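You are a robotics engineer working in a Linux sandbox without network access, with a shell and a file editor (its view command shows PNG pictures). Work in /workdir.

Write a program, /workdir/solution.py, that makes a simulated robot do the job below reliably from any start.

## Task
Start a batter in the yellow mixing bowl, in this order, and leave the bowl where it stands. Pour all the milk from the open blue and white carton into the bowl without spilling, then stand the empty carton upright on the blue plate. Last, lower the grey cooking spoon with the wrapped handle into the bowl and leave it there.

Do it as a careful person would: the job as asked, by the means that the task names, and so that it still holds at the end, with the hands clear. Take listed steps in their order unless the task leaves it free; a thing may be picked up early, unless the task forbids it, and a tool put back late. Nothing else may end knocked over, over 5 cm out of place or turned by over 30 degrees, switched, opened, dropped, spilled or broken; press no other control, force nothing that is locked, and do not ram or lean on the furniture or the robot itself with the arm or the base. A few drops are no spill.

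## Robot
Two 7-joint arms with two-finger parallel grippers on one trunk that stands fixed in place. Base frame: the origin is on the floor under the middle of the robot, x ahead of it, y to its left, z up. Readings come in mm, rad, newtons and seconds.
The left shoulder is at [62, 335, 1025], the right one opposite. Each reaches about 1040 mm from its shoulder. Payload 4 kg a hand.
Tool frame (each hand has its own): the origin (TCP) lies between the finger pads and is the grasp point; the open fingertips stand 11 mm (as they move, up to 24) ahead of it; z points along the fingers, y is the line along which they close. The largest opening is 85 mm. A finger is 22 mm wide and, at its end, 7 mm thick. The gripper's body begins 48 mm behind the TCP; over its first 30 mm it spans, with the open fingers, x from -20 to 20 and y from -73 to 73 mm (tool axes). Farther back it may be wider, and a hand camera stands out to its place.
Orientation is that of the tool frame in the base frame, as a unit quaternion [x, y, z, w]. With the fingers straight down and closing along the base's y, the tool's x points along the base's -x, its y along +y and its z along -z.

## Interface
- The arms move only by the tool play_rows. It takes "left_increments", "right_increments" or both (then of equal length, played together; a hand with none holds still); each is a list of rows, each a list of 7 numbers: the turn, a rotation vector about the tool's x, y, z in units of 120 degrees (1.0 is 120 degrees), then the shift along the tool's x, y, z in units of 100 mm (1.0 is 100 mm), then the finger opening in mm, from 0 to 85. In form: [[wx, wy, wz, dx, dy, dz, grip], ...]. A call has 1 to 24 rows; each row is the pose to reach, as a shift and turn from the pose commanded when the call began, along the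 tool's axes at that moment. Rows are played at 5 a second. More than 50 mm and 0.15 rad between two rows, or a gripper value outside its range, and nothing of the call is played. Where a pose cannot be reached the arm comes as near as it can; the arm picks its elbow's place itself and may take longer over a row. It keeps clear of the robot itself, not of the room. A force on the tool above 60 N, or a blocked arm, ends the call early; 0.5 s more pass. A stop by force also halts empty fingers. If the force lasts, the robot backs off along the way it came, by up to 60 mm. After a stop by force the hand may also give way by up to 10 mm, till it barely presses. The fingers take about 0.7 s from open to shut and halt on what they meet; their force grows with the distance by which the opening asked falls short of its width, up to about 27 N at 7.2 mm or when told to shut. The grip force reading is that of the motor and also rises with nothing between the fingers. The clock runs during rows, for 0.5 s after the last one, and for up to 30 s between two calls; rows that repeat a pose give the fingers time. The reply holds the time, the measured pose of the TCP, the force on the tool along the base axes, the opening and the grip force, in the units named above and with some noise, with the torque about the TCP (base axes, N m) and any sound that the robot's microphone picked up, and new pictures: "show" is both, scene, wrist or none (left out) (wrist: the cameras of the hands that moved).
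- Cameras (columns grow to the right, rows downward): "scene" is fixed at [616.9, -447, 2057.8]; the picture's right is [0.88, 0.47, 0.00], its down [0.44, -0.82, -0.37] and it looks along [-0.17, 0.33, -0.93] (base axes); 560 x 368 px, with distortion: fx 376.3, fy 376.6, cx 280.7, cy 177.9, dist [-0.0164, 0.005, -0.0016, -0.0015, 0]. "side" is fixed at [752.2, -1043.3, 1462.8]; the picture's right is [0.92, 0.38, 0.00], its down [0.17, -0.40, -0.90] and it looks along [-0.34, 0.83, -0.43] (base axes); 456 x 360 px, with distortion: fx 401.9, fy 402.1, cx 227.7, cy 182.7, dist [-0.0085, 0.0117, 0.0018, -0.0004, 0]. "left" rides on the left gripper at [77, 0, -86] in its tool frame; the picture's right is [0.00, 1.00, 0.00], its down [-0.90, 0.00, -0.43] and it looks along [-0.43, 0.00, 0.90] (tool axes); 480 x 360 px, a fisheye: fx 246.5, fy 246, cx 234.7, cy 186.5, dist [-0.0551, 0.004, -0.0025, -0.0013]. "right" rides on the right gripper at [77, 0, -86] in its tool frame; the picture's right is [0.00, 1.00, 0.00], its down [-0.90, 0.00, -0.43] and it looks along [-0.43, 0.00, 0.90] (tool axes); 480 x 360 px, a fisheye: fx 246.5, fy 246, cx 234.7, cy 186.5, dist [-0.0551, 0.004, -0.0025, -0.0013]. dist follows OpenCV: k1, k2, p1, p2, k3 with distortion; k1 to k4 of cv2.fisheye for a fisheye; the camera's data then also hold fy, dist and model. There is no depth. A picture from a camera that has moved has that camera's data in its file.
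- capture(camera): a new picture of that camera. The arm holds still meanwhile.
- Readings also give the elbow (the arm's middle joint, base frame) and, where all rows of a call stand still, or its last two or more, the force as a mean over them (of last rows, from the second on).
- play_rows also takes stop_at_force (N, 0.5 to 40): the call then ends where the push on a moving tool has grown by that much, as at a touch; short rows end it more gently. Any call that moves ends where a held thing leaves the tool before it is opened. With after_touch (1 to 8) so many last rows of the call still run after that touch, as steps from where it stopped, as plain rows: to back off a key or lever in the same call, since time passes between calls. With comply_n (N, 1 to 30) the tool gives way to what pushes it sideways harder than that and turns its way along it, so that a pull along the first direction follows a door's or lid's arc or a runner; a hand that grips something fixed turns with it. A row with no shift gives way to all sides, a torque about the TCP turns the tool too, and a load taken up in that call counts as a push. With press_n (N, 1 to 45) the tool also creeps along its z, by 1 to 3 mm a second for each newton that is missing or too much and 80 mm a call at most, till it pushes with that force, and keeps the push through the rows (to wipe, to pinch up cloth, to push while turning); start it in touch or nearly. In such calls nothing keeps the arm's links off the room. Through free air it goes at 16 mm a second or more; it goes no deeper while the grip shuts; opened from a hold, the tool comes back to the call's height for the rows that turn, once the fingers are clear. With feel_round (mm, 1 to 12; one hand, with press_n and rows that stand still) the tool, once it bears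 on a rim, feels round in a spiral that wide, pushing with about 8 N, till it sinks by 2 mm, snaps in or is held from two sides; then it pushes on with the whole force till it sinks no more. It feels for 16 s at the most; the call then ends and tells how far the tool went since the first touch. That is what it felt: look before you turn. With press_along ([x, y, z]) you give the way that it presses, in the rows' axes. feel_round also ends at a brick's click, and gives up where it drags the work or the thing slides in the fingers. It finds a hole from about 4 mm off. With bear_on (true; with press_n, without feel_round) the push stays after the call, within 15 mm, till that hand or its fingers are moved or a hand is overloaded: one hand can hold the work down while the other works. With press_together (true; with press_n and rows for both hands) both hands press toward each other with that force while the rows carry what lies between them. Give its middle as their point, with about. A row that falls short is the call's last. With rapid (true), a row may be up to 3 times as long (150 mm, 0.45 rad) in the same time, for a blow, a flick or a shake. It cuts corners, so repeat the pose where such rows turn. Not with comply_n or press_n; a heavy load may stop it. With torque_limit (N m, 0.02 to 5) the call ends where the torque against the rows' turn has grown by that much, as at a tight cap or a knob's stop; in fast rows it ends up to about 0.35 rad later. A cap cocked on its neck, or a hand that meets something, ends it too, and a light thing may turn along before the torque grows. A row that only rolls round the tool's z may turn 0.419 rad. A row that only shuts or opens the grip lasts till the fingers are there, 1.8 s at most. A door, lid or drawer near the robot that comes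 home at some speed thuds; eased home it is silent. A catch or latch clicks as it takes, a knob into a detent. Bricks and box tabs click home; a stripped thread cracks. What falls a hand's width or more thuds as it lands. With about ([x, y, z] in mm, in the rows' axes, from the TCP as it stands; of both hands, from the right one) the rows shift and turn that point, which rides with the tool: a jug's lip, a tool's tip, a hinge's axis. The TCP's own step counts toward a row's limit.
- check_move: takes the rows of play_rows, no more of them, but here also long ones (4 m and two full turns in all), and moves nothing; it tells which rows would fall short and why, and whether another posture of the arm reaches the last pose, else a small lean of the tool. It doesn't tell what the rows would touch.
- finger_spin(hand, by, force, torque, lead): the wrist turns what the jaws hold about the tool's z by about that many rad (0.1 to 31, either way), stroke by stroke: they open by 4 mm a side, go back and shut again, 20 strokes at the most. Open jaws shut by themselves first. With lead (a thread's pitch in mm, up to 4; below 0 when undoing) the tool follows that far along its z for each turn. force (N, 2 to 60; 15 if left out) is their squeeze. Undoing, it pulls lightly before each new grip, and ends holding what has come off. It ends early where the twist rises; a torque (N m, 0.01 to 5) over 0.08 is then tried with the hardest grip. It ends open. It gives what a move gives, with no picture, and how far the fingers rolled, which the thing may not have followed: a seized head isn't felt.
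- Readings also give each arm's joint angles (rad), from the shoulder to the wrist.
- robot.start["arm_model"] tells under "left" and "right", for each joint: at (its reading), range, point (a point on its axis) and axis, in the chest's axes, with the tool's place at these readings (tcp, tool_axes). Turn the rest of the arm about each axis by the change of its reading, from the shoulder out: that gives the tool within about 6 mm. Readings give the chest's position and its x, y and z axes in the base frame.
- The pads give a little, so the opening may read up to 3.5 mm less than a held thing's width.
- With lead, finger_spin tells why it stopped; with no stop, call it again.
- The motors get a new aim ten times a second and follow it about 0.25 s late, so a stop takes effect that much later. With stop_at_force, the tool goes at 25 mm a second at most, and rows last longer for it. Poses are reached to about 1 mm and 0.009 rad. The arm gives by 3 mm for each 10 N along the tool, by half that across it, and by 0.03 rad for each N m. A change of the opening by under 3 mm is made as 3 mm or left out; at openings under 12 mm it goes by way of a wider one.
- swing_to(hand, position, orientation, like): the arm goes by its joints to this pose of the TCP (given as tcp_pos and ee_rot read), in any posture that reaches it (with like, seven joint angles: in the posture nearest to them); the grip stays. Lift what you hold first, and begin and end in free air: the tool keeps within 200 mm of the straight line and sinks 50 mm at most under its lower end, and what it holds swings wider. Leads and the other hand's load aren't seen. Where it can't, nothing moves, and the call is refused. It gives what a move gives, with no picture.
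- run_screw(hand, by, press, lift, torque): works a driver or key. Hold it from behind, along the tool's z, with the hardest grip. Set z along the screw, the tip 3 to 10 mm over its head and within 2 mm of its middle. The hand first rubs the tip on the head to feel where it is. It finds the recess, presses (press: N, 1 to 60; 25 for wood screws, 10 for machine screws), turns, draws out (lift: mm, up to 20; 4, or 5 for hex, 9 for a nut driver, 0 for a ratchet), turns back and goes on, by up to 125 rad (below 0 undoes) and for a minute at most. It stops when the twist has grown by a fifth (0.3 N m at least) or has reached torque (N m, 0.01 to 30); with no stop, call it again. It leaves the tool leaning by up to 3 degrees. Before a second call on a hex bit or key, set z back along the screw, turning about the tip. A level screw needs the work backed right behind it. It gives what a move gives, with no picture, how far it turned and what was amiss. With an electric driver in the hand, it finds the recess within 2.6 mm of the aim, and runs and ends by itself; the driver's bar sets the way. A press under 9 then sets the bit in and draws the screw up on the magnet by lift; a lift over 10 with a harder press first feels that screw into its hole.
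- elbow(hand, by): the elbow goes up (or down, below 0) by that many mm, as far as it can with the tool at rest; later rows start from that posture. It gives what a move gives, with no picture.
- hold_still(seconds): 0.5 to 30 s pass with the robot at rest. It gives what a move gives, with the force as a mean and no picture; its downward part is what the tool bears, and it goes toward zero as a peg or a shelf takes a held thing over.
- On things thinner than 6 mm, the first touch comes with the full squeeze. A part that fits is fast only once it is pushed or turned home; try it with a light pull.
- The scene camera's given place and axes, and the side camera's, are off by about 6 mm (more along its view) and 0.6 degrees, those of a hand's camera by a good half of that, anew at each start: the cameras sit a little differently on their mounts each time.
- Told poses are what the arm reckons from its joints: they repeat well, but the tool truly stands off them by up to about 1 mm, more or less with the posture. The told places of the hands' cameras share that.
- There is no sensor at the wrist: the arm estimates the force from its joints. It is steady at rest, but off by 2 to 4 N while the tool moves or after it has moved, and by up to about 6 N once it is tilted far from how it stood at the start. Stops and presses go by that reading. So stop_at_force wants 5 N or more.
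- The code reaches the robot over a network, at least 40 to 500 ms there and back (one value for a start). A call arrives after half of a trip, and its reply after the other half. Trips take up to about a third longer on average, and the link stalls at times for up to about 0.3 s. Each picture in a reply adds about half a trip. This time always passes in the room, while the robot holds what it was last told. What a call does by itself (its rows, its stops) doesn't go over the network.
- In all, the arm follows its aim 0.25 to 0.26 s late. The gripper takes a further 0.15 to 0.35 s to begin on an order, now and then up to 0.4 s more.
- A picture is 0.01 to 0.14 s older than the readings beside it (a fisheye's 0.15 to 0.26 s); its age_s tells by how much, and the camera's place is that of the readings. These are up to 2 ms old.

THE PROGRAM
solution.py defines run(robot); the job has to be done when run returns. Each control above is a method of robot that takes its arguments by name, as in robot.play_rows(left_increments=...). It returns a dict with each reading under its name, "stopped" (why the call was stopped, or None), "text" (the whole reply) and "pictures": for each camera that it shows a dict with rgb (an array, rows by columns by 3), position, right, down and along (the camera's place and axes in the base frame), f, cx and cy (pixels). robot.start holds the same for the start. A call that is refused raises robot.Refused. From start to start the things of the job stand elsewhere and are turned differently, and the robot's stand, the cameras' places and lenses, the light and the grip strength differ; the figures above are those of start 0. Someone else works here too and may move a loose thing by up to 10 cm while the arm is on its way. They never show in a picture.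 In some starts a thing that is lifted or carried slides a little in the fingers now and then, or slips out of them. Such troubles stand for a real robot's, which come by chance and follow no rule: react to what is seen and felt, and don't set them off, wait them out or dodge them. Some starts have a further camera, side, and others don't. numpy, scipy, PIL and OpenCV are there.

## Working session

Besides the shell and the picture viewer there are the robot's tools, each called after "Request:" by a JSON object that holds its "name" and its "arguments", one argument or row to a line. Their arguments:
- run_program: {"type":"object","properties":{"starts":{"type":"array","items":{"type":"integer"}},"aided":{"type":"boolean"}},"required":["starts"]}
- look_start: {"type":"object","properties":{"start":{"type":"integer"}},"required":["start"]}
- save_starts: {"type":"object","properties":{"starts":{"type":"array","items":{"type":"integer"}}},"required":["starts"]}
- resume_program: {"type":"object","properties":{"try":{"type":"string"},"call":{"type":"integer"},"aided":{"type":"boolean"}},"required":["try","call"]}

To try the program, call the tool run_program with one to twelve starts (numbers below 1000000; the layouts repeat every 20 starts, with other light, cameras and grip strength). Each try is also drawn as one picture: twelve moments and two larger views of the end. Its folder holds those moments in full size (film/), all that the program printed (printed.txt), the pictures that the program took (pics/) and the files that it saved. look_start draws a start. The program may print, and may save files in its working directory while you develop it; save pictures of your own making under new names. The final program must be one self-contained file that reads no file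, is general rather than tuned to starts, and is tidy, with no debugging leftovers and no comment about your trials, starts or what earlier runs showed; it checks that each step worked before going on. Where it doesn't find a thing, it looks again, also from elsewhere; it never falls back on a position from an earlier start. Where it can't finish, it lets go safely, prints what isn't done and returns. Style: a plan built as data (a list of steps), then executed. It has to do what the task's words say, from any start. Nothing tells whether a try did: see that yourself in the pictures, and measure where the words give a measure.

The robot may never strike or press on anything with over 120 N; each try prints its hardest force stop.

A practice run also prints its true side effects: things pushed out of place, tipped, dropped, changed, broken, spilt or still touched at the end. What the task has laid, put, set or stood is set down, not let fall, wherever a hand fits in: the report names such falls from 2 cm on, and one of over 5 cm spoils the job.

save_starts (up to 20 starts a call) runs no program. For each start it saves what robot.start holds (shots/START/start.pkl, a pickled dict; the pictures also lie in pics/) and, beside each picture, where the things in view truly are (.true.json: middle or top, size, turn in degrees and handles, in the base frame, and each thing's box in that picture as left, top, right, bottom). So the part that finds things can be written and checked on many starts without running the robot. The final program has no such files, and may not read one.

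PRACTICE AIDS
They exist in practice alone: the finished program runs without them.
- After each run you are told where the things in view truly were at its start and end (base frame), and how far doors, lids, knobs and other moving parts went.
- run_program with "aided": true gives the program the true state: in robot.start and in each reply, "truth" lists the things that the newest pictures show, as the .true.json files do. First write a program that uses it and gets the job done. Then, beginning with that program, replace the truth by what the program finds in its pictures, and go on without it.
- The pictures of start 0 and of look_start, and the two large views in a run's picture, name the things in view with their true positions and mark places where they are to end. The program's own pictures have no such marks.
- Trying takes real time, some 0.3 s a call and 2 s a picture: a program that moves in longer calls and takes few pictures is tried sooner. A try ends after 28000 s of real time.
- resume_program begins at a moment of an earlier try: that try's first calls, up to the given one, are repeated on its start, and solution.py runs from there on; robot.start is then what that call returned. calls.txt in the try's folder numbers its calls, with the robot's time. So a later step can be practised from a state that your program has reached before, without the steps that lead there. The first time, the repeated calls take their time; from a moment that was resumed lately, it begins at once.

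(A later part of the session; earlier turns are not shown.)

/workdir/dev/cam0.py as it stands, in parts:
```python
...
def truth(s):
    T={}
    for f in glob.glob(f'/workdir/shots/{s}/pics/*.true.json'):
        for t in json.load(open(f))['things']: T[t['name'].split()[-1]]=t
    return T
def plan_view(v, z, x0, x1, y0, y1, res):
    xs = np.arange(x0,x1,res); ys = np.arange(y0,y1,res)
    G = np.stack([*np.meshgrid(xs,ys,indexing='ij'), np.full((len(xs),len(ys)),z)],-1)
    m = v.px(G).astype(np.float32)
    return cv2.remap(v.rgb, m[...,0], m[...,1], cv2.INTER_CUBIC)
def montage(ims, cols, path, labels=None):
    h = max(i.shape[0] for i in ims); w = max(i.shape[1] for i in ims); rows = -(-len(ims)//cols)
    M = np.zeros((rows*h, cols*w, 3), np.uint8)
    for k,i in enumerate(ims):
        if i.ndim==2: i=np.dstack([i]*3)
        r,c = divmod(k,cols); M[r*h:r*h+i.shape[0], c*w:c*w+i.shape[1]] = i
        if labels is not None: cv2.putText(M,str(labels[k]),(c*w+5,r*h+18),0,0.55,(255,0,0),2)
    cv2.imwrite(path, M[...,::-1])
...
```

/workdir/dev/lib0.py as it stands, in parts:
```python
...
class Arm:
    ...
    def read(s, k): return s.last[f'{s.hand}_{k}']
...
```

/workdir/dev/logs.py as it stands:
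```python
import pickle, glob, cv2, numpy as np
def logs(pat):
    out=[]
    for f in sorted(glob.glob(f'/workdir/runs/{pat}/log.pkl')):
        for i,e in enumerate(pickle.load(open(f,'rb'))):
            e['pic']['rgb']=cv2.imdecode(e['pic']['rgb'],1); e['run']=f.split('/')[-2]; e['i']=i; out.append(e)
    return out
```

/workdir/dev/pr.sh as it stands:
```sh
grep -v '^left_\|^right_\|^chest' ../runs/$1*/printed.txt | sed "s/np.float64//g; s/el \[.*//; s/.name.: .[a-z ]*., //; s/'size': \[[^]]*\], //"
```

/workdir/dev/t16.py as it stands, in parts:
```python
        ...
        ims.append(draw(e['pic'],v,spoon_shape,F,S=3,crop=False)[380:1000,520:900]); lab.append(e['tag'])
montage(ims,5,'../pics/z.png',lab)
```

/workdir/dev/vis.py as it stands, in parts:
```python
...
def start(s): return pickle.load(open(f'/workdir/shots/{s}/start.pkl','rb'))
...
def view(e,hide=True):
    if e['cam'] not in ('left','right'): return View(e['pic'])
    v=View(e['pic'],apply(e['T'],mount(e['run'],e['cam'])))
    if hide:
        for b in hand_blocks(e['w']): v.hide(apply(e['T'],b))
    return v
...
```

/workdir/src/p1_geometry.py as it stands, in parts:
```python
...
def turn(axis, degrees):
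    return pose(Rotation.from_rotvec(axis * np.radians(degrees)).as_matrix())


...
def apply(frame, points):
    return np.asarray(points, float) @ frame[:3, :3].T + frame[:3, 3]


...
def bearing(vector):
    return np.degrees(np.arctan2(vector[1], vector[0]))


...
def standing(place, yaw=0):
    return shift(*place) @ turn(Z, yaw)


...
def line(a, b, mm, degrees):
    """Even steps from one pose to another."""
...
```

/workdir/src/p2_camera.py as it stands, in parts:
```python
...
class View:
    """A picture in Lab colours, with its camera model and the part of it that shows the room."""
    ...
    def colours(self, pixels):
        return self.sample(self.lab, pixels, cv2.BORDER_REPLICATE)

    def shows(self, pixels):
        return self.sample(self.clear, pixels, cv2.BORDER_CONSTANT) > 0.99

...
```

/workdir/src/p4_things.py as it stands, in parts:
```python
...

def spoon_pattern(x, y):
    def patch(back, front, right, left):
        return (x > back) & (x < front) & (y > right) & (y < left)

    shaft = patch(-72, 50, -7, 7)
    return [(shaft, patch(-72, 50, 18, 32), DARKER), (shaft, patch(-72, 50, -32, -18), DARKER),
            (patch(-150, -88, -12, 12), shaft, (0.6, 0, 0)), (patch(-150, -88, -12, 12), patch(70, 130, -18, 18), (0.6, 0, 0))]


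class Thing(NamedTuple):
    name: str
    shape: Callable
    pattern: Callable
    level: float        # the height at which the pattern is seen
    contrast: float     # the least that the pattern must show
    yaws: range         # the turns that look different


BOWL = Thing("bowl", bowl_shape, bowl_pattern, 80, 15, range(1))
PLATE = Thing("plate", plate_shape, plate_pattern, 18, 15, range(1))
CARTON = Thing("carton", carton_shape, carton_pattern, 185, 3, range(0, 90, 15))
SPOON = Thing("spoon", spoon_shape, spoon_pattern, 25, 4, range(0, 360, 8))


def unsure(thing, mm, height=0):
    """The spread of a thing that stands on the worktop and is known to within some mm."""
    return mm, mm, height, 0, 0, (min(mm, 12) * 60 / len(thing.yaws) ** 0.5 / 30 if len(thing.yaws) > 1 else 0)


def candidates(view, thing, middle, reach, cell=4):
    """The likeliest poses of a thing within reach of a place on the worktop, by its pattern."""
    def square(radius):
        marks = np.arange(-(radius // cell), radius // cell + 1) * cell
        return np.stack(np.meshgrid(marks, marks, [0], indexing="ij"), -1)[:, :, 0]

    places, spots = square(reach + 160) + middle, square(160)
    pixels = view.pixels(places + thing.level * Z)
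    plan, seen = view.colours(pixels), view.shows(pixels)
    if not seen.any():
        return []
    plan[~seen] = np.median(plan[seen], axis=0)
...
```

```bash
cd /workdir; python - <<'E'
s=open('src/p4_things.py').read()
a=s.index('def spoon_pattern')
s=s[:a]+'''def spoon_pattern(x, y):
    def patch(back, front, side, half):
        return (x > back) & (x < front) & (abs(y - side) < half)

    wrap, shaft, head = patch(-150, -88, 0, 12), patch(-72, 50, 0, 7), patch(70, 130, 0, 18)
    return [(shaft, patch(-72, 50, 25, 7), DARKER), (shaft, patch(-72, 50, -25, 7), DARKER),
            (head, wrap, (-0.6, 0, 0)), (wrap, shaft, CREAMIER)]


class Thing(NamedTuple):
    name: str
    shape: Callable
    pattern: Callable
    level: float        # the height at which the pattern is seen
    cell: float         # the grain at which it is looked for
    yaws: range         # the turns that look different
    twist: float        # how unsure its turn is at first, in degrees


BOWL = Thing("bowl", bowl_shape, bowl_pattern, 80, 6, range(1), 0)
PLATE = Thing("plate", plate_shape, plate_pattern, 18, 6, range(1), 0)
CARTON = Thing("carton", carton_shape, carton_pattern, 185, 4, range(0, 90, 15), 8)
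SPOON = Thing("spoon", spoon_shape, spoon_pattern, 25, 6, range(0, 360, 8), 3)


def candidates(view, thing, middle, reach):
    """The likeliest poses of a thing, by its pattern, within a reach in x and y of a place."""
    def grid(half):
        marks = [np.arange(-(h // thing.cell), h // thing.cell + 1) * thing.cell for h in (*half, 0)]
        return np.stack(np.meshgrid(*marks, indexing="ij"), -1)[:, :, 0]

    offsets, spots = grid(np.add(reach, 160)), grid((160, 160))
    pixels = view.pixels(middle + offsets + thing.level * Z)
    plan, seen = view.colours(pixels), view.shows(pixels)
    if not seen.any():
        return []
    plan[~seen] = np.median(plan[seen], axis=0)
    scores = []
    for yaw in thing.yaws:
        x, y, _ = np.moveaxis(apply(turn(Z, -yaw), spots), -1, 0)
        scores.append(np.min([cv2.filter2D(plan @ np.float32(cue), -1, a / a.sum() - b / b.sum())
                              for a, b, cue in thing.pattern(x, y)], axis=0))
    score = np.max(scores, axis=0) * (abs(offsets[..., :2]) < reach).all(axis=2)
    peaks = (score == cv2.dilate(score, np.ones((13, 13)))) & (score > 2)
    places, yaws = middle + offsets[peaks], np.array(thing.yaws)[np.argmax(scores, axis=0)[peaks]]
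    return [standing(places[k], yaws[k]) for k in np.argsort(-score[peaks])[:5]]


def search(view, thing, middle, reach):
    """The best fit of a thing that stands somewhere near a place, and its quality."""
    fits = [fit(view, thing.shape, frame, (8, 8, 0, 0, 0, thing.twist))
            for frame in candidates(view, thing, middle, reach)]
    return max(fits, key=lambda found: found[1], default=(None, 0))
'''
open('src/p4_things.py','w').write(s)
E
cd dev; cat > t17.py <<'E'
from vis import *
import time
def dyaw(th,F,t): return (bearing(F[:3,0])-t['yaw']+45)%90-45 if th is CARTON else (bearing(F[:3,0])-t['yaw']+180)%360-180 if th is SPOON else 0
def show(v,th,t,mid,reach):
    t0=time.time(); C=candidates(v,th,np.array(mid),reach); o=''; Fs=[fit(v,th.shape,T,(8,8,0,0,0,th.twist)) for T in C]
    good=[k for k,(F,q) in enumerate(Fs) if np.linalg.norm(F[:2,3]-t['centre'][:2])<35 and abs(dyaw(th,F,t))<10]
    bad=max([q for k,(F,q) in enumerate(Fs) if k not in good],default=0)
    if good: k=max(good,key=lambda k:Fs[k][1]); F,q=Fs[k]; return f'#{k} {(F[:2,3]-t["centre"][:2]).round()} {dyaw(th,F,t):.0f} q{q:.2f} false {bad:.2f} {time.time()-t0:.1f}s'
    return f'MISSED false {bad:.2f}'
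if __name__=='__main__':
  for s in range(20):
    d=start(s); v=View(d['pictures']['scene'])
    print(s,' | '.join(show(v,th,truth(s)[th.name],[750,0,850],(400,750)) for th in (BOWL,PLATE,CARTON,SPOON)))
  L=logs('009*')+logs('008*')
  for e in L:
    if e['tag'] in('observer','ready','look','slook','plate0','plate1','shover','lost','slost') and (e['run'][:3]=='009' or e['tag'] in('ready','look')):
        v=view(e)
        print(e['run'],e['tag'],e['cam'],' | '.join(th.name+' '+show(v,th,e['truth'][th.name],[750,0,850],(400,750)) for th in (BOWL,PLATE,CARTON,SPOON) if th.name in e['truth']))
E
python t17.py
```

```text
0 #0 [-8.  1.] 0 q0.99 false 0.12 0.3s | #0 [-6.  6.] 0 q1.00 false 0.42 0.2s | #0 [-2.  3.] 2 q0.98 false 0.35 0.4s | #0 [-14.   2.] 1 q0.77 false 0.54 1.1s
1 #0 [-12. -10.] 0 q0.99 false 0.12 0.3s | #1 [-14.  -8.] 0 q1.00 false 0.38 0.2s | #0 [-11.  -8.] 1 q1.00 false 0.41 0.3s | #0 [-15. -12.] -0 q0.86 false 0.51 1.2s
2 #0 [18. -1.] 0 q0.99 false 0.14 0.3s | #0 [21.  2.] 0 q1.00 false 0.46 0.1s | #0 [19.  0.] 1 q0.86 false 0.49 0.3s | #1 [16. -1.] -0 q0.81 false 0.44 1.2s
3 #0 [ 5. 20.] 0 q1.00 false 0.10 0.3s | #1 [ 1. 19.] 0 q1.00 false 0.42 0.1s | #0 [-2. 19.] -2 q0.98 false 0.41 0.4s | #0 [ 5. 18.] -1 q0.85 false 0.45 1.2s
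4 #0 [-10. -18.] 0 q1.00 false 0.10 0.3s | #1 [ -9. -19.] 0 q1.00 false 0.35 0.2s | #0 [-11. -19.] 1 q0.98 false 0.48 0.3s | #0 [-11. -20.] -0 q0.82 false 0.42 1.1s
5 #0 [-7. -5.] 0 q0.97 false 0.10 0.3s | #0 [-8.  0.] 0 q1.00 false 0.31 0.2s | #0 [-3. -1.] 2 q1.00 false 0.43 0.3s | #0 [-10.  -6.] 0 q0.75 false 0.49 1.1s
6 #0 [  7. -16.] 0 q1.00 false 0.10 0.3s | #0 [  7. -13.] 0 q1.00 false 0.42 0.2s | #0 [  7. -14.] 1 q0.84 false 0.49 0.3s | #0 [  4. -18.] 0 q0.80 false 0.40 1.2s
7 #0 [ -5. -16.] 0 q0.99 false 0.08 0.3s | #0 [ -4. -12.] 0 q1.00 false 0.54 0.2s | #0 [ -2. -12.] 1 q1.00 false 0.49 0.3s | #0 [ -7. -18.] 0 q0.79 false 0.45 1.1s
8 #0 [-2.  2.] 0 q1.00 false 0.12 0.3s | #1 [-3. -2.] 0 q1.00 false 0.60 0.1s | #0 [-7. -1.] -0 q0.87 false 0.33 0.3s | #0 [-1.  0.] -1 q0.82 false 0.48 1.1s
9 #0 [ 0. 12.] 0 q0.98 false 0.17 0.3s | #1 [ 2. 12.] 0 q1.00 false 0.38 0.2s | #0 [1. 9.] 1 q0.82 false 0.41 0.4s | #1 [-1. 15.] -0 q0.79 false 0.51 1.1s
10 #0 [-9. -6.] 0 q1.00 false 0.12 0.3s | #0 [-7. -5.] 0 q1.00 false 0.48 0.2s | #0 [-7. -5.] 0 q1.00 false 0.43 0.3s | #2 [-11.  -6.] 0 q0.74 false 0.39 1.1s
11 #0 [-19.   2.] 0 q0.97 false 0.10 0.3s | #0 [-18.   3.] 0 q1.00 false 0.38 0.2s | #0 [-18.   2.] 1 q0.84 false 0.53 0.3s | #0 [-21.   3.] 0 q0.80 false 0.42 1.1s
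12 #0 [-22. -14.] 0 q0.98 false 0.10 0.3s | #1 [-25. -11.] 0 q1.00 false 0.38 0.2s | #0 [-19. -10.] -1 q0.84 false 0.42 0.4s | #0 [-26. -20.] 0 q0.86 false 0.51 1.1s
13 #0 [  3. -13.] 0 q0.98 false 0.13 0.3s | #1 [  5. -12.] 0 q1.00 false 0.31 0.2s | #0 [  6. -16.] -0 q0.91 false 0.41 0.3s | #0 [  1. -12.] -0 q0.86 false 0.46 1.1s
14 #0 [2. 4.] 0 q0.99 false 0.12 0.3s | #1 [1. 3.] 0 q1.00 false 0.48 0.2s | #0 [0. 4.] 0 q0.86 false 0.42 0.3s | #1 [2. 4.] -1 q0.81 false 0.48 1.2s
15 #0 [4. 3.] 0 q1.00 false 0.16 0.3s | #1 [2. 3.] 0 q1.00 false 0.42 0.1s | #0 [2. 4.] -0 q0.98 false 0.50 0.3s | #0 [3. 2.] -0 q0.79 false 0.39 1.1s
16 #0 [-4.  5.] 0 q0.97 false 0.09 0.3s | #0 [-6.  1.] 0 q1.00 false 0.60 0.1s | #0 [-6.  4.] 0 q0.95 false 0.33 0.4s | #0 [-3.  4.] -1 q0.79 false 0.41 1.1s
17 #0 [8. 0.] 0 q1.00 false 0.13 0.3s | #0 [2. 7.] 0 q1.00 false 0.46 0.2s | #0 [7. 7.] -1 q1.00 false 0.43 0.3s | #0 [ 6. -4.] -0 q0.83 false 0.41 1.1s
18 #0 [-3.  1.] 0 q1.00 false 0.10 0.3s | #1 [-2.  6.] 0 q1.00 false 0.44 0.1s | #0 [-2.  3.] 2 q0.87 false 0.49 0.3s | #0 [-6.  0.] 0 q0.82 false 0.38 1.0s
19 #0 [2. 0.] 0 q0.99 false 0.11 0.3s | #0 [0. 1.] 0 q1.00 false 0.48 0.2s | #0 [-0.  1.] -0 q0.91 false 0.33 0.3s | #0 [ 1. -1.] -0 q0.81 false 0.50 1.1s
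009_start0 observer left bowl #0 [3. 1.] 0 q0.78 false 0.11 0.3s | plate #0 [4. 3.] 0 q0.85 false 0.46 0.1s | carton MISSED false 0.55 | spoon MISSED false 0.41
009_start0 ready right bowl #0 [0. 4.] 0 q0.91 false 0.12 0.3s | plate #0 [0. 4.] 0 q1.00 false 0.33 0.1s | carton MISSED false 0.45 | spoon MISSED false 0.56
009_start0 look right bowl #0 [-2.  5.] 0 q0.77 false 0.14 0.3s | plate #0 [-2.  4.] 0 q1.00 false 0.38 0.2s | carton #0 [-0.  3.] 1 q0.96 false 0.33 0.4s | spoon MISSED false 0.48
009_start0 plate0 left bowl #0 [3. 1.] 0 q0.79 false 0.15 0.3s | plate #0 [3. 3.] 0 q0.54 false 0.47 0.1s | carton MISSED false 0.56 | spoon MISSED false 0.56
009_start0 plate1 left bowl #0 [2. 1.] 0 q0.85 false 0.08 0.3s | plate #0 [3. 4.] 0 q0.85 false 0.45 0.2s | carton MISSED false 0.42 | spoon MISSED false 0.46
009_start0 plate1 scene bowl #0 [-8.  1.] 0 q1.00 false 0.12 0.3s | plate #1 [-6.  7.] 0 q0.54 false 0.42 0.2s | carton #2 [-25.   7.] -10 q0.53 false 0.76 0.4s | spoon MISSED false 0.46
009_start0 slook left bowl #0 [ 2. -3.] 0 q0.90 false 0.29 0.2s | plate #0 [2. 2.] 0 q0.89 false 0.14 0.1s | carton MISSED false 0.29 | spoon #1 [ 2. -2.] 0 q0.87 false 0.57 1.0s
009_start0 shover left bowl MISSED false 0.00 | plate MISSED false 0.30 | carton MISSED false 0.40 | spoon MISSED false 0.71
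009_start1 observer left bowl #0 [-1.  2.] 0 q0.82 false 0.15 0.3s | plate #0 [-5.  2.] 0 q1.00 false 0.44 0.1s | carton MISSED false 0.40 | spoon MISSED false 0.33
009_start1 ready right bowl #0 [-1.  3.] 0 q0.98 false 0.09 0.2s | plate #0 [-1.  6.] 0 q1.00 false 0.42 0.1s | carton #0 [1. 3.] 1 q0.88 false 0.24 0.2s | spoon MISSED false 0.60
009_start1 look right bowl #0 [-3.  4.] 0 q0.82 false 0.16 0.3s | plate #0 [-3.  6.] 0 q1.00 false 0.23 0.1s | carton #0 [-1.  3.] -0 q0.98 false 0.27 0.3s | spoon MISSED false 0.48
009_start1 plate0 left bowl #0 [-1.  2.] 0 q0.72 false 0.14 0.2s | plate #0 [-5.  2.] 0 q1.00 false 0.28 0.1s | carton MISSED false 0.59 | spoon MISSED false 0.51
009_start1 plate1 left bowl #0 [-1.  3.] 0 q0.84 false 0.23 0.2s | plate #0 [-5.  3.] 0 q1.00 false 0.50 0.1s | carton MISSED false 0.35 | spoon #0 [-15. -28.] -5 q0.39 false 0.42 1.0s
009_start1 plate1 scene bowl #0 [-12. -10.] 0 q0.99 false 0.16 0.3s | plate #1 [-14.  -9.] 0 q0.60 false 0.48 0.2s | carton #0 [30.  3.] 1 q0.85 false 0.57 0.3s | spoon #1 [-15. -11.] -0 q0.83 false 0.61 1.2s
009_start1 slook left bowl #0 [-3.  6.] 0 q0.61 false 0.12 0.2s | plate #0 [-8.  6.] 0 q0.94 false 0.44 0.1s | carton MISSED false 0.25 | spoon #0 [-1.  1.] -1 q0.89 false 0.33 1.4s
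009_start1 shover left bowl MISSED false 0.00 | plate MISSED false 0.00 | carton MISSED false 0.34 | spoon MISSED false 0.29
009_start3 observer left bowl #0 [ 1. -1.] 0 q0.93 false 0.10 0.2s | plate #0 [-0.  1.] 0 q1.00 false 0.42 0.1s | carton #2 [ 4. -3.] -1 q0.87 false 0.29 0.4s | spoon MISSED false 0.44
009_start3 ready right bowl #0 [1. 0.] 0 q0.93 false 0.14 0.3s | plate #0 [-1.  1.] 0 q1.00 false 0.27 0.2s | carton #0 [0. 2.] -0 q0.91 false 0.39 0.4s | spoon MISSED false 0.61
009_start3 look right bowl #0 [2. 2.] 0 q0.92 false 0.12 0.3s | plate #0 [3. 3.] 0 q1.00 false 0.32 0.2s | carton #0 [2. 3.] -0 q0.95 false 0.51 0.4s | spoon MISSED false 0.44
009_start3 plate0 left bowl #0 [5. 0.] 0 q0.83 false 0.14 0.3s | plate #0 [4. 4.] 0 q1.00 false 0.46 0.1s | carton MISSED false 0.47 | spoon MISSED false 0.58
009_start3 plate1 left bowl #0 [2. 1.] 0 q0.91 false 0.10 0.3s | plate #0 [2. 3.] 0 q1.00 false 0.38 0.2s | carton MISSED false 0.31 | spoon MISSED false 0.50
009_start3 plate1 scene bowl #0 [ 5. 20.] 0 q0.99 false 0.17 0.3s | plate #1 [ 2. 19.] 0 q0.71 false 0.31 0.2s | carton #1 [  6. -30.] 9 q0.62 false 0.78 0.4s | spoon #0 [ 5. 18.] -1 q0.86 false 0.39 1.3s
009_start3 slook left bowl #0 [ 2. -1.] 0 q0.66 false 0.20 0.3s | plate #0 [0. 4.] 0 q0.83 false 0.17 0.1s | carton #2 [-9. 17.] -8 q0.69 false 0.54 0.4s | spoon #0 [1. 0.] 0 q0.86 false 0.44 0.9s
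009_start3 shover left bowl MISSED false 0.00 | plate #2 [-19.  28.] 0 q0.00 false 0.33 0.1s | carton MISSED false 0.27 | spoon #2 [-0.  1.] 0 q0.94 false 0.46 1.2s
009_start4 observer left bowl #0 [ 2. -0.] 0 q0.81 false 0.11 0.4s | plate #0 [1. 1.] 0 q1.00 false 0.40 0.2s | carton MISSED false 0.44 | spoon MISSED false 0.51
009_start4 ready right bowl #0 [5. 4.] 0 q0.96 false 0.09 0.2s | plate #0 [7. 6.] 0 q1.00 false 0.39 0.2s | carton #1 [2. 1.] -0 q0.65 false 0.35 0.4s | spoon MISSED false 0.45
009_start4 look right bowl #0 [5. 1.] 0 q0.87 false 0.16 0.4s | plate #0 [9. 3.] 0 q1.00 false 0.29 0.2s | carton #0 [4. 1.] 1 q0.96 false 0.37 0.4s | spoon MISSED false 0.47
009_start4 lost right bowl MISSED false 0.38 | plate #0 [10.  7.] 0 q0.96 false 0.17 0.1s | carton #2 [-25.  23.] 8 q0.15 false 0.24 0.3s | spoon MISSED false 0.30
009_start4 lost scene bowl #0 [-10. -18.] 0 q1.00 false 0.16 0.3s | plate #1 [ -9. -19.] 0 q1.00 false 0.29 0.2s | carton #0 [-11. -19.] -0 q0.95 false 0.58 0.4s | spoon #1 [-11. -20.] -0 q0.85 false 0.39 1.4s
009_start4 lost right bowl #0 [7. 3.] 0 q0.95 false 0.17 0.3s | plate #0 [11.  5.] 0 q1.00 false 0.48 0.1s | carton #0 [3. 1.] -1 q0.80 false 0.35 0.4s | spoon MISSED false 0.51
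009_start4 look right bowl #0 [ 3. -0.] 0 q0.88 false 0.18 0.3s | plate #0 [6. 3.] 0 q1.00 false 0.31 0.2s | carton #0 [3. 1.] 1 q0.91 false 0.50 0.4s | spoon MISSED false 0.51
009_start4 plate0 left bowl #0 [1. 1.] 0 q0.76 false 0.10 0.3s | plate #0 [0. 1.] 0 q1.00 false 0.46 0.2s | carton MISSED false 0.34 | spoon #2 [-22. -17.] 2 q0.45 false 0.46 1.1s
009_start4 plate1 left bowl #0 [1. 2.] 0 q0.89 false 0.12 0.3s | plate #0 [1. 3.] 0 q1.00 false 0.42 0.2s | carton MISSED false 0.34 | spoon #0 [-24. -21.] 1 q0.45 false 0.56 1.3s
009_start4 plate1 scene bowl #0 [-10. -18.] 0 q0.94 false 0.10 0.3s | plate #1 [ -9. -20.] 0 q0.65 false 0.38 0.1s | carton MISSED false 0.84 | spoon #0 [-12. -20.] -0 q0.83 false 0.58 1.0s
009_start4 slook left bowl #0 [ 1. -2.] 0 q0.73 false 0.17 0.3s | plate #0 [-0.  3.] 0 q0.96 false 0.21 0.2s | carton MISSED false 0.34 | spoon #0 [ 0. -1.] -0 q0.85 false 0.29 1.5s
009_start4 shover left bowl MISSED false 0.00 | plate MISSED false 0.40 | carton MISSED false 0.50 | spoon MISSED false 0.24
009_start4 slost left bowl MISSED false 0.00 | plate MISSED false 0.31 | carton MISSED false 0.35 | spoon #3 [-0. -4.] -0 q0.82 false 0.17 1.6s
009_start4 slost scene bowl #0 [-10. -18.] 0 q1.00 false 0.10 0.4s | plate #1 [ -9. -19.] 0 q1.00 false 0.42 0.2s | carton #0 [ -6. -16.] 1 q1.00 false 0.47 0.3s | spoon #3 [-10. -21.] -0 q0.99 false 0.36 1.1s
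009_start4 slook left bowl MISSED false 0.04 | plate #0 [-2.  2.] 0 q1.00 false 0.22 0.2s | carton MISSED false 0.40 | spoon #1 [ 0. -3.] -0 q0.86 false 0.21 1.3s
009_start4 shover left bowl MISSED false 0.00 | plate MISSED false 0.15 | carton MISSED false 0.50 | spoon #2 [-0. -2.] -0 q0.70 false 0.39 1.0s
008_start0 ready right bowl #0 [0. 4.] 0 q0.92 false 0.14 0.4s | plate #0 [0. 4.] 0 q1.00 false 0.31 0.2s | carton MISSED false 0.41 | spoon MISSED false 0.54
008_start0 look right bowl #0 [-3.  6.] 0 q0.77 false 0.13 0.3s | plate #0 [-3.  4.] 0 q1.00 false 0.40 0.1s | carton #0 [-1.  3.] 1 q0.96 false 0.26 0.3s | spoon MISSED false 0.50
008_start1 ready right bowl #0 [-1.  3.] 0 q0.99 false 0.10 0.3s | plate #0 [-2.  6.] 0 q1.00 false 0.42 0.2s | carton #0 [1. 3.] 1 q0.88 false 0.38 0.4s | spoon MISSED false 0.59
008_start1 look right bowl #0 [-3.  4.] 0 q0.81 false 0.11 0.2s | plate #0 [-3.  7.] 0 q1.00 false 0.29 0.1s | carton #0 [-0.  3.] 0 q0.98 false 0.34 0.3s | spoon MISSED false 0.47
008_start2 ready right bowl #0 [-0. -1.] 0 q0.98 false 0.08 0.3s | plate #0 [-0.  1.] 0 q1.00 false 0.39 0.1s | carton MISSED false 0.45 | spoon MISSED false 0.58
008_start2 look right bowl #0 [ 0. -2.] 0 q0.83 false 0.15 0.3s | plate #0 [-3. -0.] 0 q1.00 false 0.35 0.2s | carton #0 [0. 1.] -1 q0.98 false 0.30 0.5s | spoon MISSED false 0.36
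008_start3 ready right bowl #0 [1. 0.] 0 q0.92 false 0.13 0.2s | plate #0 [-0.  1.] 0 q1.00 false 0.29 0.1s | carton #0 [1. 2.] -1 q0.96 false 0.37 0.4s | spoon MISSED false 0.55
008_start3 look right bowl #0 [ 0. -1.] 0 q0.92 false 0.10 0.4s | plate #0 [-1.  0.] 0 q1.00 false 0.30 0.2s | carton #0 [0. 2.] -0 q0.95 false 0.44 0.4s | spoon MISSED false 0.43
008_start4 ready right bowl #0 [5. 4.] 0 q0.94 false 0.09 0.3s | plate #0 [7. 5.] 0 q1.00 false 0.37 0.2s | carton MISSED false 0.35 | spoon MISSED false 0.63
008_start4 look right bowl #0 [ 5. -5.] 0 q0.88 false 0.13 0.3s | plate #0 [ 4. -7.] 0 q1.00 false 0.35 0.2s | carton #0 [ 1. -2.] 0 q0.92 false 0.40 0.3s | spoon MISSED false 0.43
008_start5 ready right bowl #0 [-1.  4.] 0 q0.93 false 0.10 0.3s | plate #0 [-0.  5.] 0 q1.00 false 0.29 0.2s | carton #0 [0. 2.] -3 q0.68 false 0.26 0.3s | spoon MISSED false 0.64
008_start5 look right bowl #0 [-4.  4.] 0 q0.85 false 0.16 0.2s | plate #0 [-4.  5.] 0 q1.00 false 0.29 0.2s | carton #0 [-1.  3.] 0 q0.99 false 0.31 0.4s | spoon MISSED false 0.50
```

```bash
cd /workdir/dev; for s in 0 1 3 4; do echo == $s; bash pr.sh 009_start$s | grep -E "^(at|gripped|lift15|lift140|over|tilt[0-9]+|back|lowplate|down|sat|sgrip|sseat) (right|left)" | grep -v "^tilt.* left" | cut -c1-130; done; grep -n "hold_still" -A3 ../runs/009_start0/calls.txt | head; python - <<'E'
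from vis import *
from cam0 import View as V0, plan_view
ims=[]
for s in (17,8,2,13):
    d=start(s); im=plan_view(V0(d['pictures']['scene']),950,300,1300,-1400,500,2.0); im=np.ascontiguousarray(im)
    for y in range(-1400,500,100): cv2.line(im,((y+1400)//2,0),((y+1400)//2,500),(0,255,255),1); cv2.putText(im,str(y),((y+1400)//2,495),0,0.35,(255,0,0))
    for x in range(300,1300,100): cv2.line(im,(0,(x-300)//2),(950,(x-300)//2),(0,255,255),1); cv2.putText(im,str(x),(0,(x-300)//2+10),0,0.35,(255,0,0))
    ims.append(im)
montage(ims,2,'../pics/z.png',(17,8,2,13))
E
```

```text
== 0
at right t 32.2 [528.6, -424.9, 954.4] w 85.3 F [-2.1, -5.3, 1.4] 
gripped right t 34.9 [527.5, -424.9, 954.8] w 72.1 F [-0.1, -5.8, 2.0] inhand [-5.2 -2.   3.6] tilt 0 yaw -94.0
lift15 right t 37.0 [527.4, -424.3, 969.2] w 72.1 F [0.2, -3.6, -3.1] inhand [-5.7 -1.8  3.1] tilt 0 yaw -94.0
lift140 right t 43.8 [527.8, -424.4, 1095.2] w 72.1 F [-1.5, -2.8, -3.8] inhand [-5.7 -2.2  3.1] tilt 1 yaw -94.0
over right t 49.7 [562.5, -46.1, 1089.4] w 72.1 F [-0.8, -5.3, -2.3] inhand [-4.7 -2.2  4.4] tilt 0 yaw -109.0
tilt55 right t 54.3 [621.5, -73.0, 1053.8] w 72.1 F [-0.6, -5.7, -2.5] inhand [-5.2 -1.8  3.8] tilt 54 yaw -112.0
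tilt100 right t 63.2 [610.4, -68.8, 1064.5] w 72.1 F [-1.9, -5.5, -0.9] inhand [-5.4 -2.6  5. ] tilt 100 yaw -117.0
tilt130 right t 67.6 [569.9, -48.0, 1077.1] w 72.1 F [-1.0, -6.7, 0.9] inhand [-5.6 -2.6  4. ] tilt 129 yaw -119.0
tilt160 right t 71.0 [507.2, -20.6, 1102.5] w 72.1 F [-0.4, -5.7, 3.2] inhand [-5.  -2.8  4.8] tilt 160 yaw -121.0
back right t 84.4 [562.7, -45.2, 1089.5] w 72.1 F [0.3, -5.3, 0.5] inhand [-4.8 -2.4  4.4] tilt 0 yaw -109.0
lowplate right t 96.3 [747.1, -197.2, 990.8] w 72.1 F [-0.8, -4.7, 1.6] inhand [-4.3 -1.9  3.5] tilt 0 yaw -134.0
down right t 103.2 [746.7, -197.5, 960.8] w 72.1 F [-2.0, -5.4, 3.7] inhand [-5.2 -1.8  4.2] tilt 0 yaw -133.0
sat left t 125.7 [580.8, 364.4, 873.2] w 65.3 F [0.2, -0.1, 2.2] 
sgrip left t 128.5 [580.7, 364.9, 874.5] w 36.0 F [0.4, -0.9, 3.3] inhand [111.2  -0.6  26.8] tilt 8 yaw -112.0
sseat left t 148.3 [488.1, 152.7, 990.4] w 35.7 F [1.4, 2.0, -0.3] inhand [111.    1.   27.5] tilt 24 yaw -90.0
== 1
at right t 28.9 [664.3, -370.6, 955.6] w 85.1 F [-1.5, 3.0, -0.1] 
gripped right t 31.0 [664.3, -370.9, 955.8] w 73.6 F [-1.0, 4.5, -0.3] inhand [-6.7 -0.2  1. ] tilt 0 yaw 166.0
lift15 right t 32.5 [664.4, -371.9, 970.3] w 73.9 F [1.5, 4.1, -5.1] inhand [-7.2 -0.3  1.1] tilt 0 yaw 166.0
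lift140 right t 37.4 [664.2, -371.6, 1096.4] w 73.9 F [1.5, 2.6, -3.7] inhand [-7.4 -0.1  0.9] tilt 0 yaw 166.0
over right t 41.2 [612.7, -94.9, 1089.3] w 73.9 F [0.8, 3.3, -5.4] inhand [-7.2  0.3  1.3] tilt 0 yaw 155.0
tilt55 right t 44.9 [671.6, -123.7, 1053.5] w 73.9 F [-0.3, 3.8, -3.6] inhand [-6.7  0.5  1.4] tilt 55 yaw 155.0
tilt100 right t 52.6 [661.9, -119.0, 1064.9] w 73.9 F [-0.1, 3.6, -2.5] inhand [-7.8  0.7  1.7] tilt 101 yaw -23.0
tilt130 right t 56.1 [618.8, -98.4, 1077.2] w 73.6 F [2.2, 4.2, -1.2] inhand [-8.7  0.2  1.8] tilt 130 yaw -24.0
tilt160 right t 58.6 [557.7, -70.5, 1102.4] w 73.6 F [1.5, 4.9, -1.6] inhand [-8.6  0.8  2. ] tilt 160 yaw -25.0
back right t 70.3 [611.7, -96.1, 1090.3] w 73.6 F [0.1, 2.0, -1.0] inhand [-7.1  1.1  1.9] tilt 1 yaw 155.0
lowplate right t 79.3 [923.5, -152.0, 991.9] w 73.6 F [1.2, 2.3, -1.1] inhand [-7.7  0.3  1.7] tilt 0 yaw 130.0
down right t 85.5 [923.1, -151.8, 961.9] w 73.6 F [0.9, 3.2, -0.7] inhand [-6.7  0.7  1.7] tilt 0 yaw 130.0
sat left t 103.9 [631.2, 315.0, 873.4] w 65.2 F [-0.7, -0.3, 0.2] 
sgrip left t 105.5 [631.1, 315.0, 874.6] w 36.1 F [-1.1, 1.4, 2.8] inhand [112.5   0.   26.4] tilt 8 yaw -112.0
sseat left t 121.3 [537.8, 103.1, 990.2] w 36.1 F [-0.7, 0.5, 1.4] inhand [ 1.125e+02 -1.000e-01  2.660e+01] tilt 24 yaw -90.0
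== 3
at right t 28.9 [829.8, -247.4, 954.5] w 85.0 F [0.7, 1.6, 1.2] 
gripped right t 30.8 [830.5, -247.2, 955.0] w 73.8 F [0.9, 3.3, 1.2] inhand [-6.   0.9  0.7] tilt 0 yaw -36.0
lift15 right t 32.0 [829.7, -247.4, 969.4] w 73.8 F [1.0, 1.6, -4.0] inhand [-6.4  0.6  0.8] tilt 0 yaw -36.0
lift140 right t 36.4 [830.0, -246.5, 1094.9] w 73.8 F [0.8, 1.3, -4.4] inhand [-6.9  0.3  0.8] tilt 0 yaw -36.0
over right t 39.6 [611.6, -46.0, 1090.9] w 73.8 F [2.1, 1.6, -3.5] inhand [-6.8  0.4  1.4] tilt 0 yaw -25.0
tilt55 right t 43.0 [671.9, -74.5, 1052.8] w 73.8 F [0.8, 1.8, -3.4] inhand [-6.7  0.2  1.1] tilt 55 yaw -25.0
tilt100 right t 50.4 [661.7, -68.5, 1065.0] w 73.8 F [2.0, 1.2, -1.4] inhand [-7.2 -0.2  0.8] tilt 100 yaw 155.0
tilt130 right t 53.5 [619.6, -49.5, 1076.8] w 73.5 F [2.1, 1.2, 0.2] inhand [-6.1  0.2  1.6] tilt 130 yaw 155.0
tilt160 right t 55.7 [556.8, -19.1, 1102.8] w 73.5 F [2.7, 1.7, 1.1] inhand [-6.5 -0.1  1.3] tilt 160 yaw 155.0
back right t 67.0 [612.3, -46.5, 1090.7] w 73.5 F [2.2, 1.5, 0.5] inhand [-6.5  0.4  1.9] tilt 0 yaw -25.0
lowplate right t 75.0 [847.0, 7.5, 991.1] w 73.5 F [1.8, 0.6, 0.3] inhand [-6.9 -0.3  1.7] tilt 0 yaw -30.0
down right t 80.6 [847.2, 8.2, 961.2] w 73.5 F [1.2, 1.3, 2.2] inhand [-6.2 -0.1  0.8] tilt 0 yaw -30.0
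sat left t 97.6 [631.1, 365.6, 874.0] w 65.1 F [1.1, 1.9, -0.9] 
sgrip left t 99.6 [631.5, 365.2, 874.9] w 36.0 F [1.3, 1.6, 0.0] inhand [1.129e+02 1.000e-01 2.610e+01] tilt 8 yaw -112.0
sseat left t 114.4 [537.4, 152.9, 990.2] w 36.0 F [1.1, 2.7, 0.2] inhand [ 1.13e+02 -1.00e-01  2.56e+01] tilt 23 yaw -90.0
== 4
at right t 31.8 [592.3, -441.9, 956.1] w 85.1 F [0.4, -0.7, 2.7] 
gripped right t 33.6 [592.4, -441.6, 956.1] w 73.6 F [1.4, -0.1, 3.1] inhand [-7.1  0.3  0.7] tilt 0 yaw 16.0
lift15 right t 36.3 [592.8, -441.6, 971.4] w 69.7 F [-0.8, -0.9, 1.7] inhand [-22.8   0.2  -0.1] tilt 1 yaw 16.0
at right t 51.0 [588.6, -442.7, 955.7] w 85.1 F [-1.8, -0.8, 4.1] 
gripped right t 52.7 [588.6, -443.0, 954.8] w 73.6 F [-1.6, 0.9, 4.5] inhand [-6.8 -0.1  0.6] tilt 0 yaw 16.0
lift15 right t 54.9 [588.2, -443.3, 969.5] w 70.4 F [0.7, -0.4, -0.2] inhand [-10.    0.8  -1.9] tilt 7 yaw 16.0
lift140 right t 59.3 [589.0, -443.4, 1094.4] w 70.4 F [-0.1, -0.1, -0.1] inhand [-11.    0.5  -2.5] tilt 7 yaw 16.0
over right t 63.3 [661.2, -95.0, 1089.1] w 70.4 F [0.4, 1.4, 0.0] inhand [-10.7   0.6  -2.3] tilt 7 yaw 65.0
tilt55 right t 66.7 [721.9, -123.2, 1054.3] w 70.4 F [-0.4, 2.6, 0.1] inhand [-10.9   0.8  -2.7] tilt 56 yaw 59.0
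tilt100 right t 74.1 [711.6, -118.8, 1064.9] w 70.4 F [-0.8, 1.2, 0.7] inhand [-10.4   0.3  -1.7] tilt 100 yaw 58.0
tilt130 right t 77.3 [669.4, -98.2, 1077.5] w 70.4 F [-2.4, 1.5, 4.2] inhand [-10.8  -0.1  -1.9] tilt 130 yaw 59.0
tilt160 right t 79.5 [607.1, -70.4, 1103.2] w 70.4 F [-1.8, 1.6, 2.9] inhand [-10.   -0.5  -1.6] tilt 159 yaw 63.0
back right t 90.8 [662.2, -95.5, 1090.6] w 70.4 F [1.1, 1.9, 1.5] inhand [-10.1   0.4  -2. ] tilt 7 yaw 65.0
lowplate right t 99.0 [953.8, -80.1, 991.4] w 70.4 F [-0.6, 0.5, 4.8] inhand [-10.8   1.1  -1.4] tilt 7 yaw 40.0
down right t 104.3 [953.7, -80.4, 968.0] w 70.4 F [-1.3, -0.1, 4.2] inhand [-10.4   0.9  -1.2] tilt 7 yaw 40.0
sat left t 121.9 [681.2, 314.5, 873.3] w 65.2 F [0.1, -0.5, 2.2] 
sgrip left t 123.9 [681.2, 314.4, 874.8] w 36.0 F [-0.2, -0.3, 3.7] inhand [111.9   0.2  26.8] tilt 8 yaw -112.0
sat left t 139.7 [658.5, 404.9, 873.1] w 65.2 F [0.9, -0.8, 2.4] 
sgrip left t 141.2 [658.6, 405.0, 873.5] w 35.6 F [0.6, -0.4, 1.8] inhand [110.8  -0.7  30.8] tilt 11 yaw -106.0
sseat left t 156.9 [588.3, 102.8, 992.7] w 35.6 F [0.0, 2.2, 8.1] inhand [111.6  -1.6  28. ] tilt 21 yaw -89.0
49:49 76.0 s hold_still
50-50 81.7 s play_rows
51-51 84.4 s play_rows
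52-52 84.8 s capture
```

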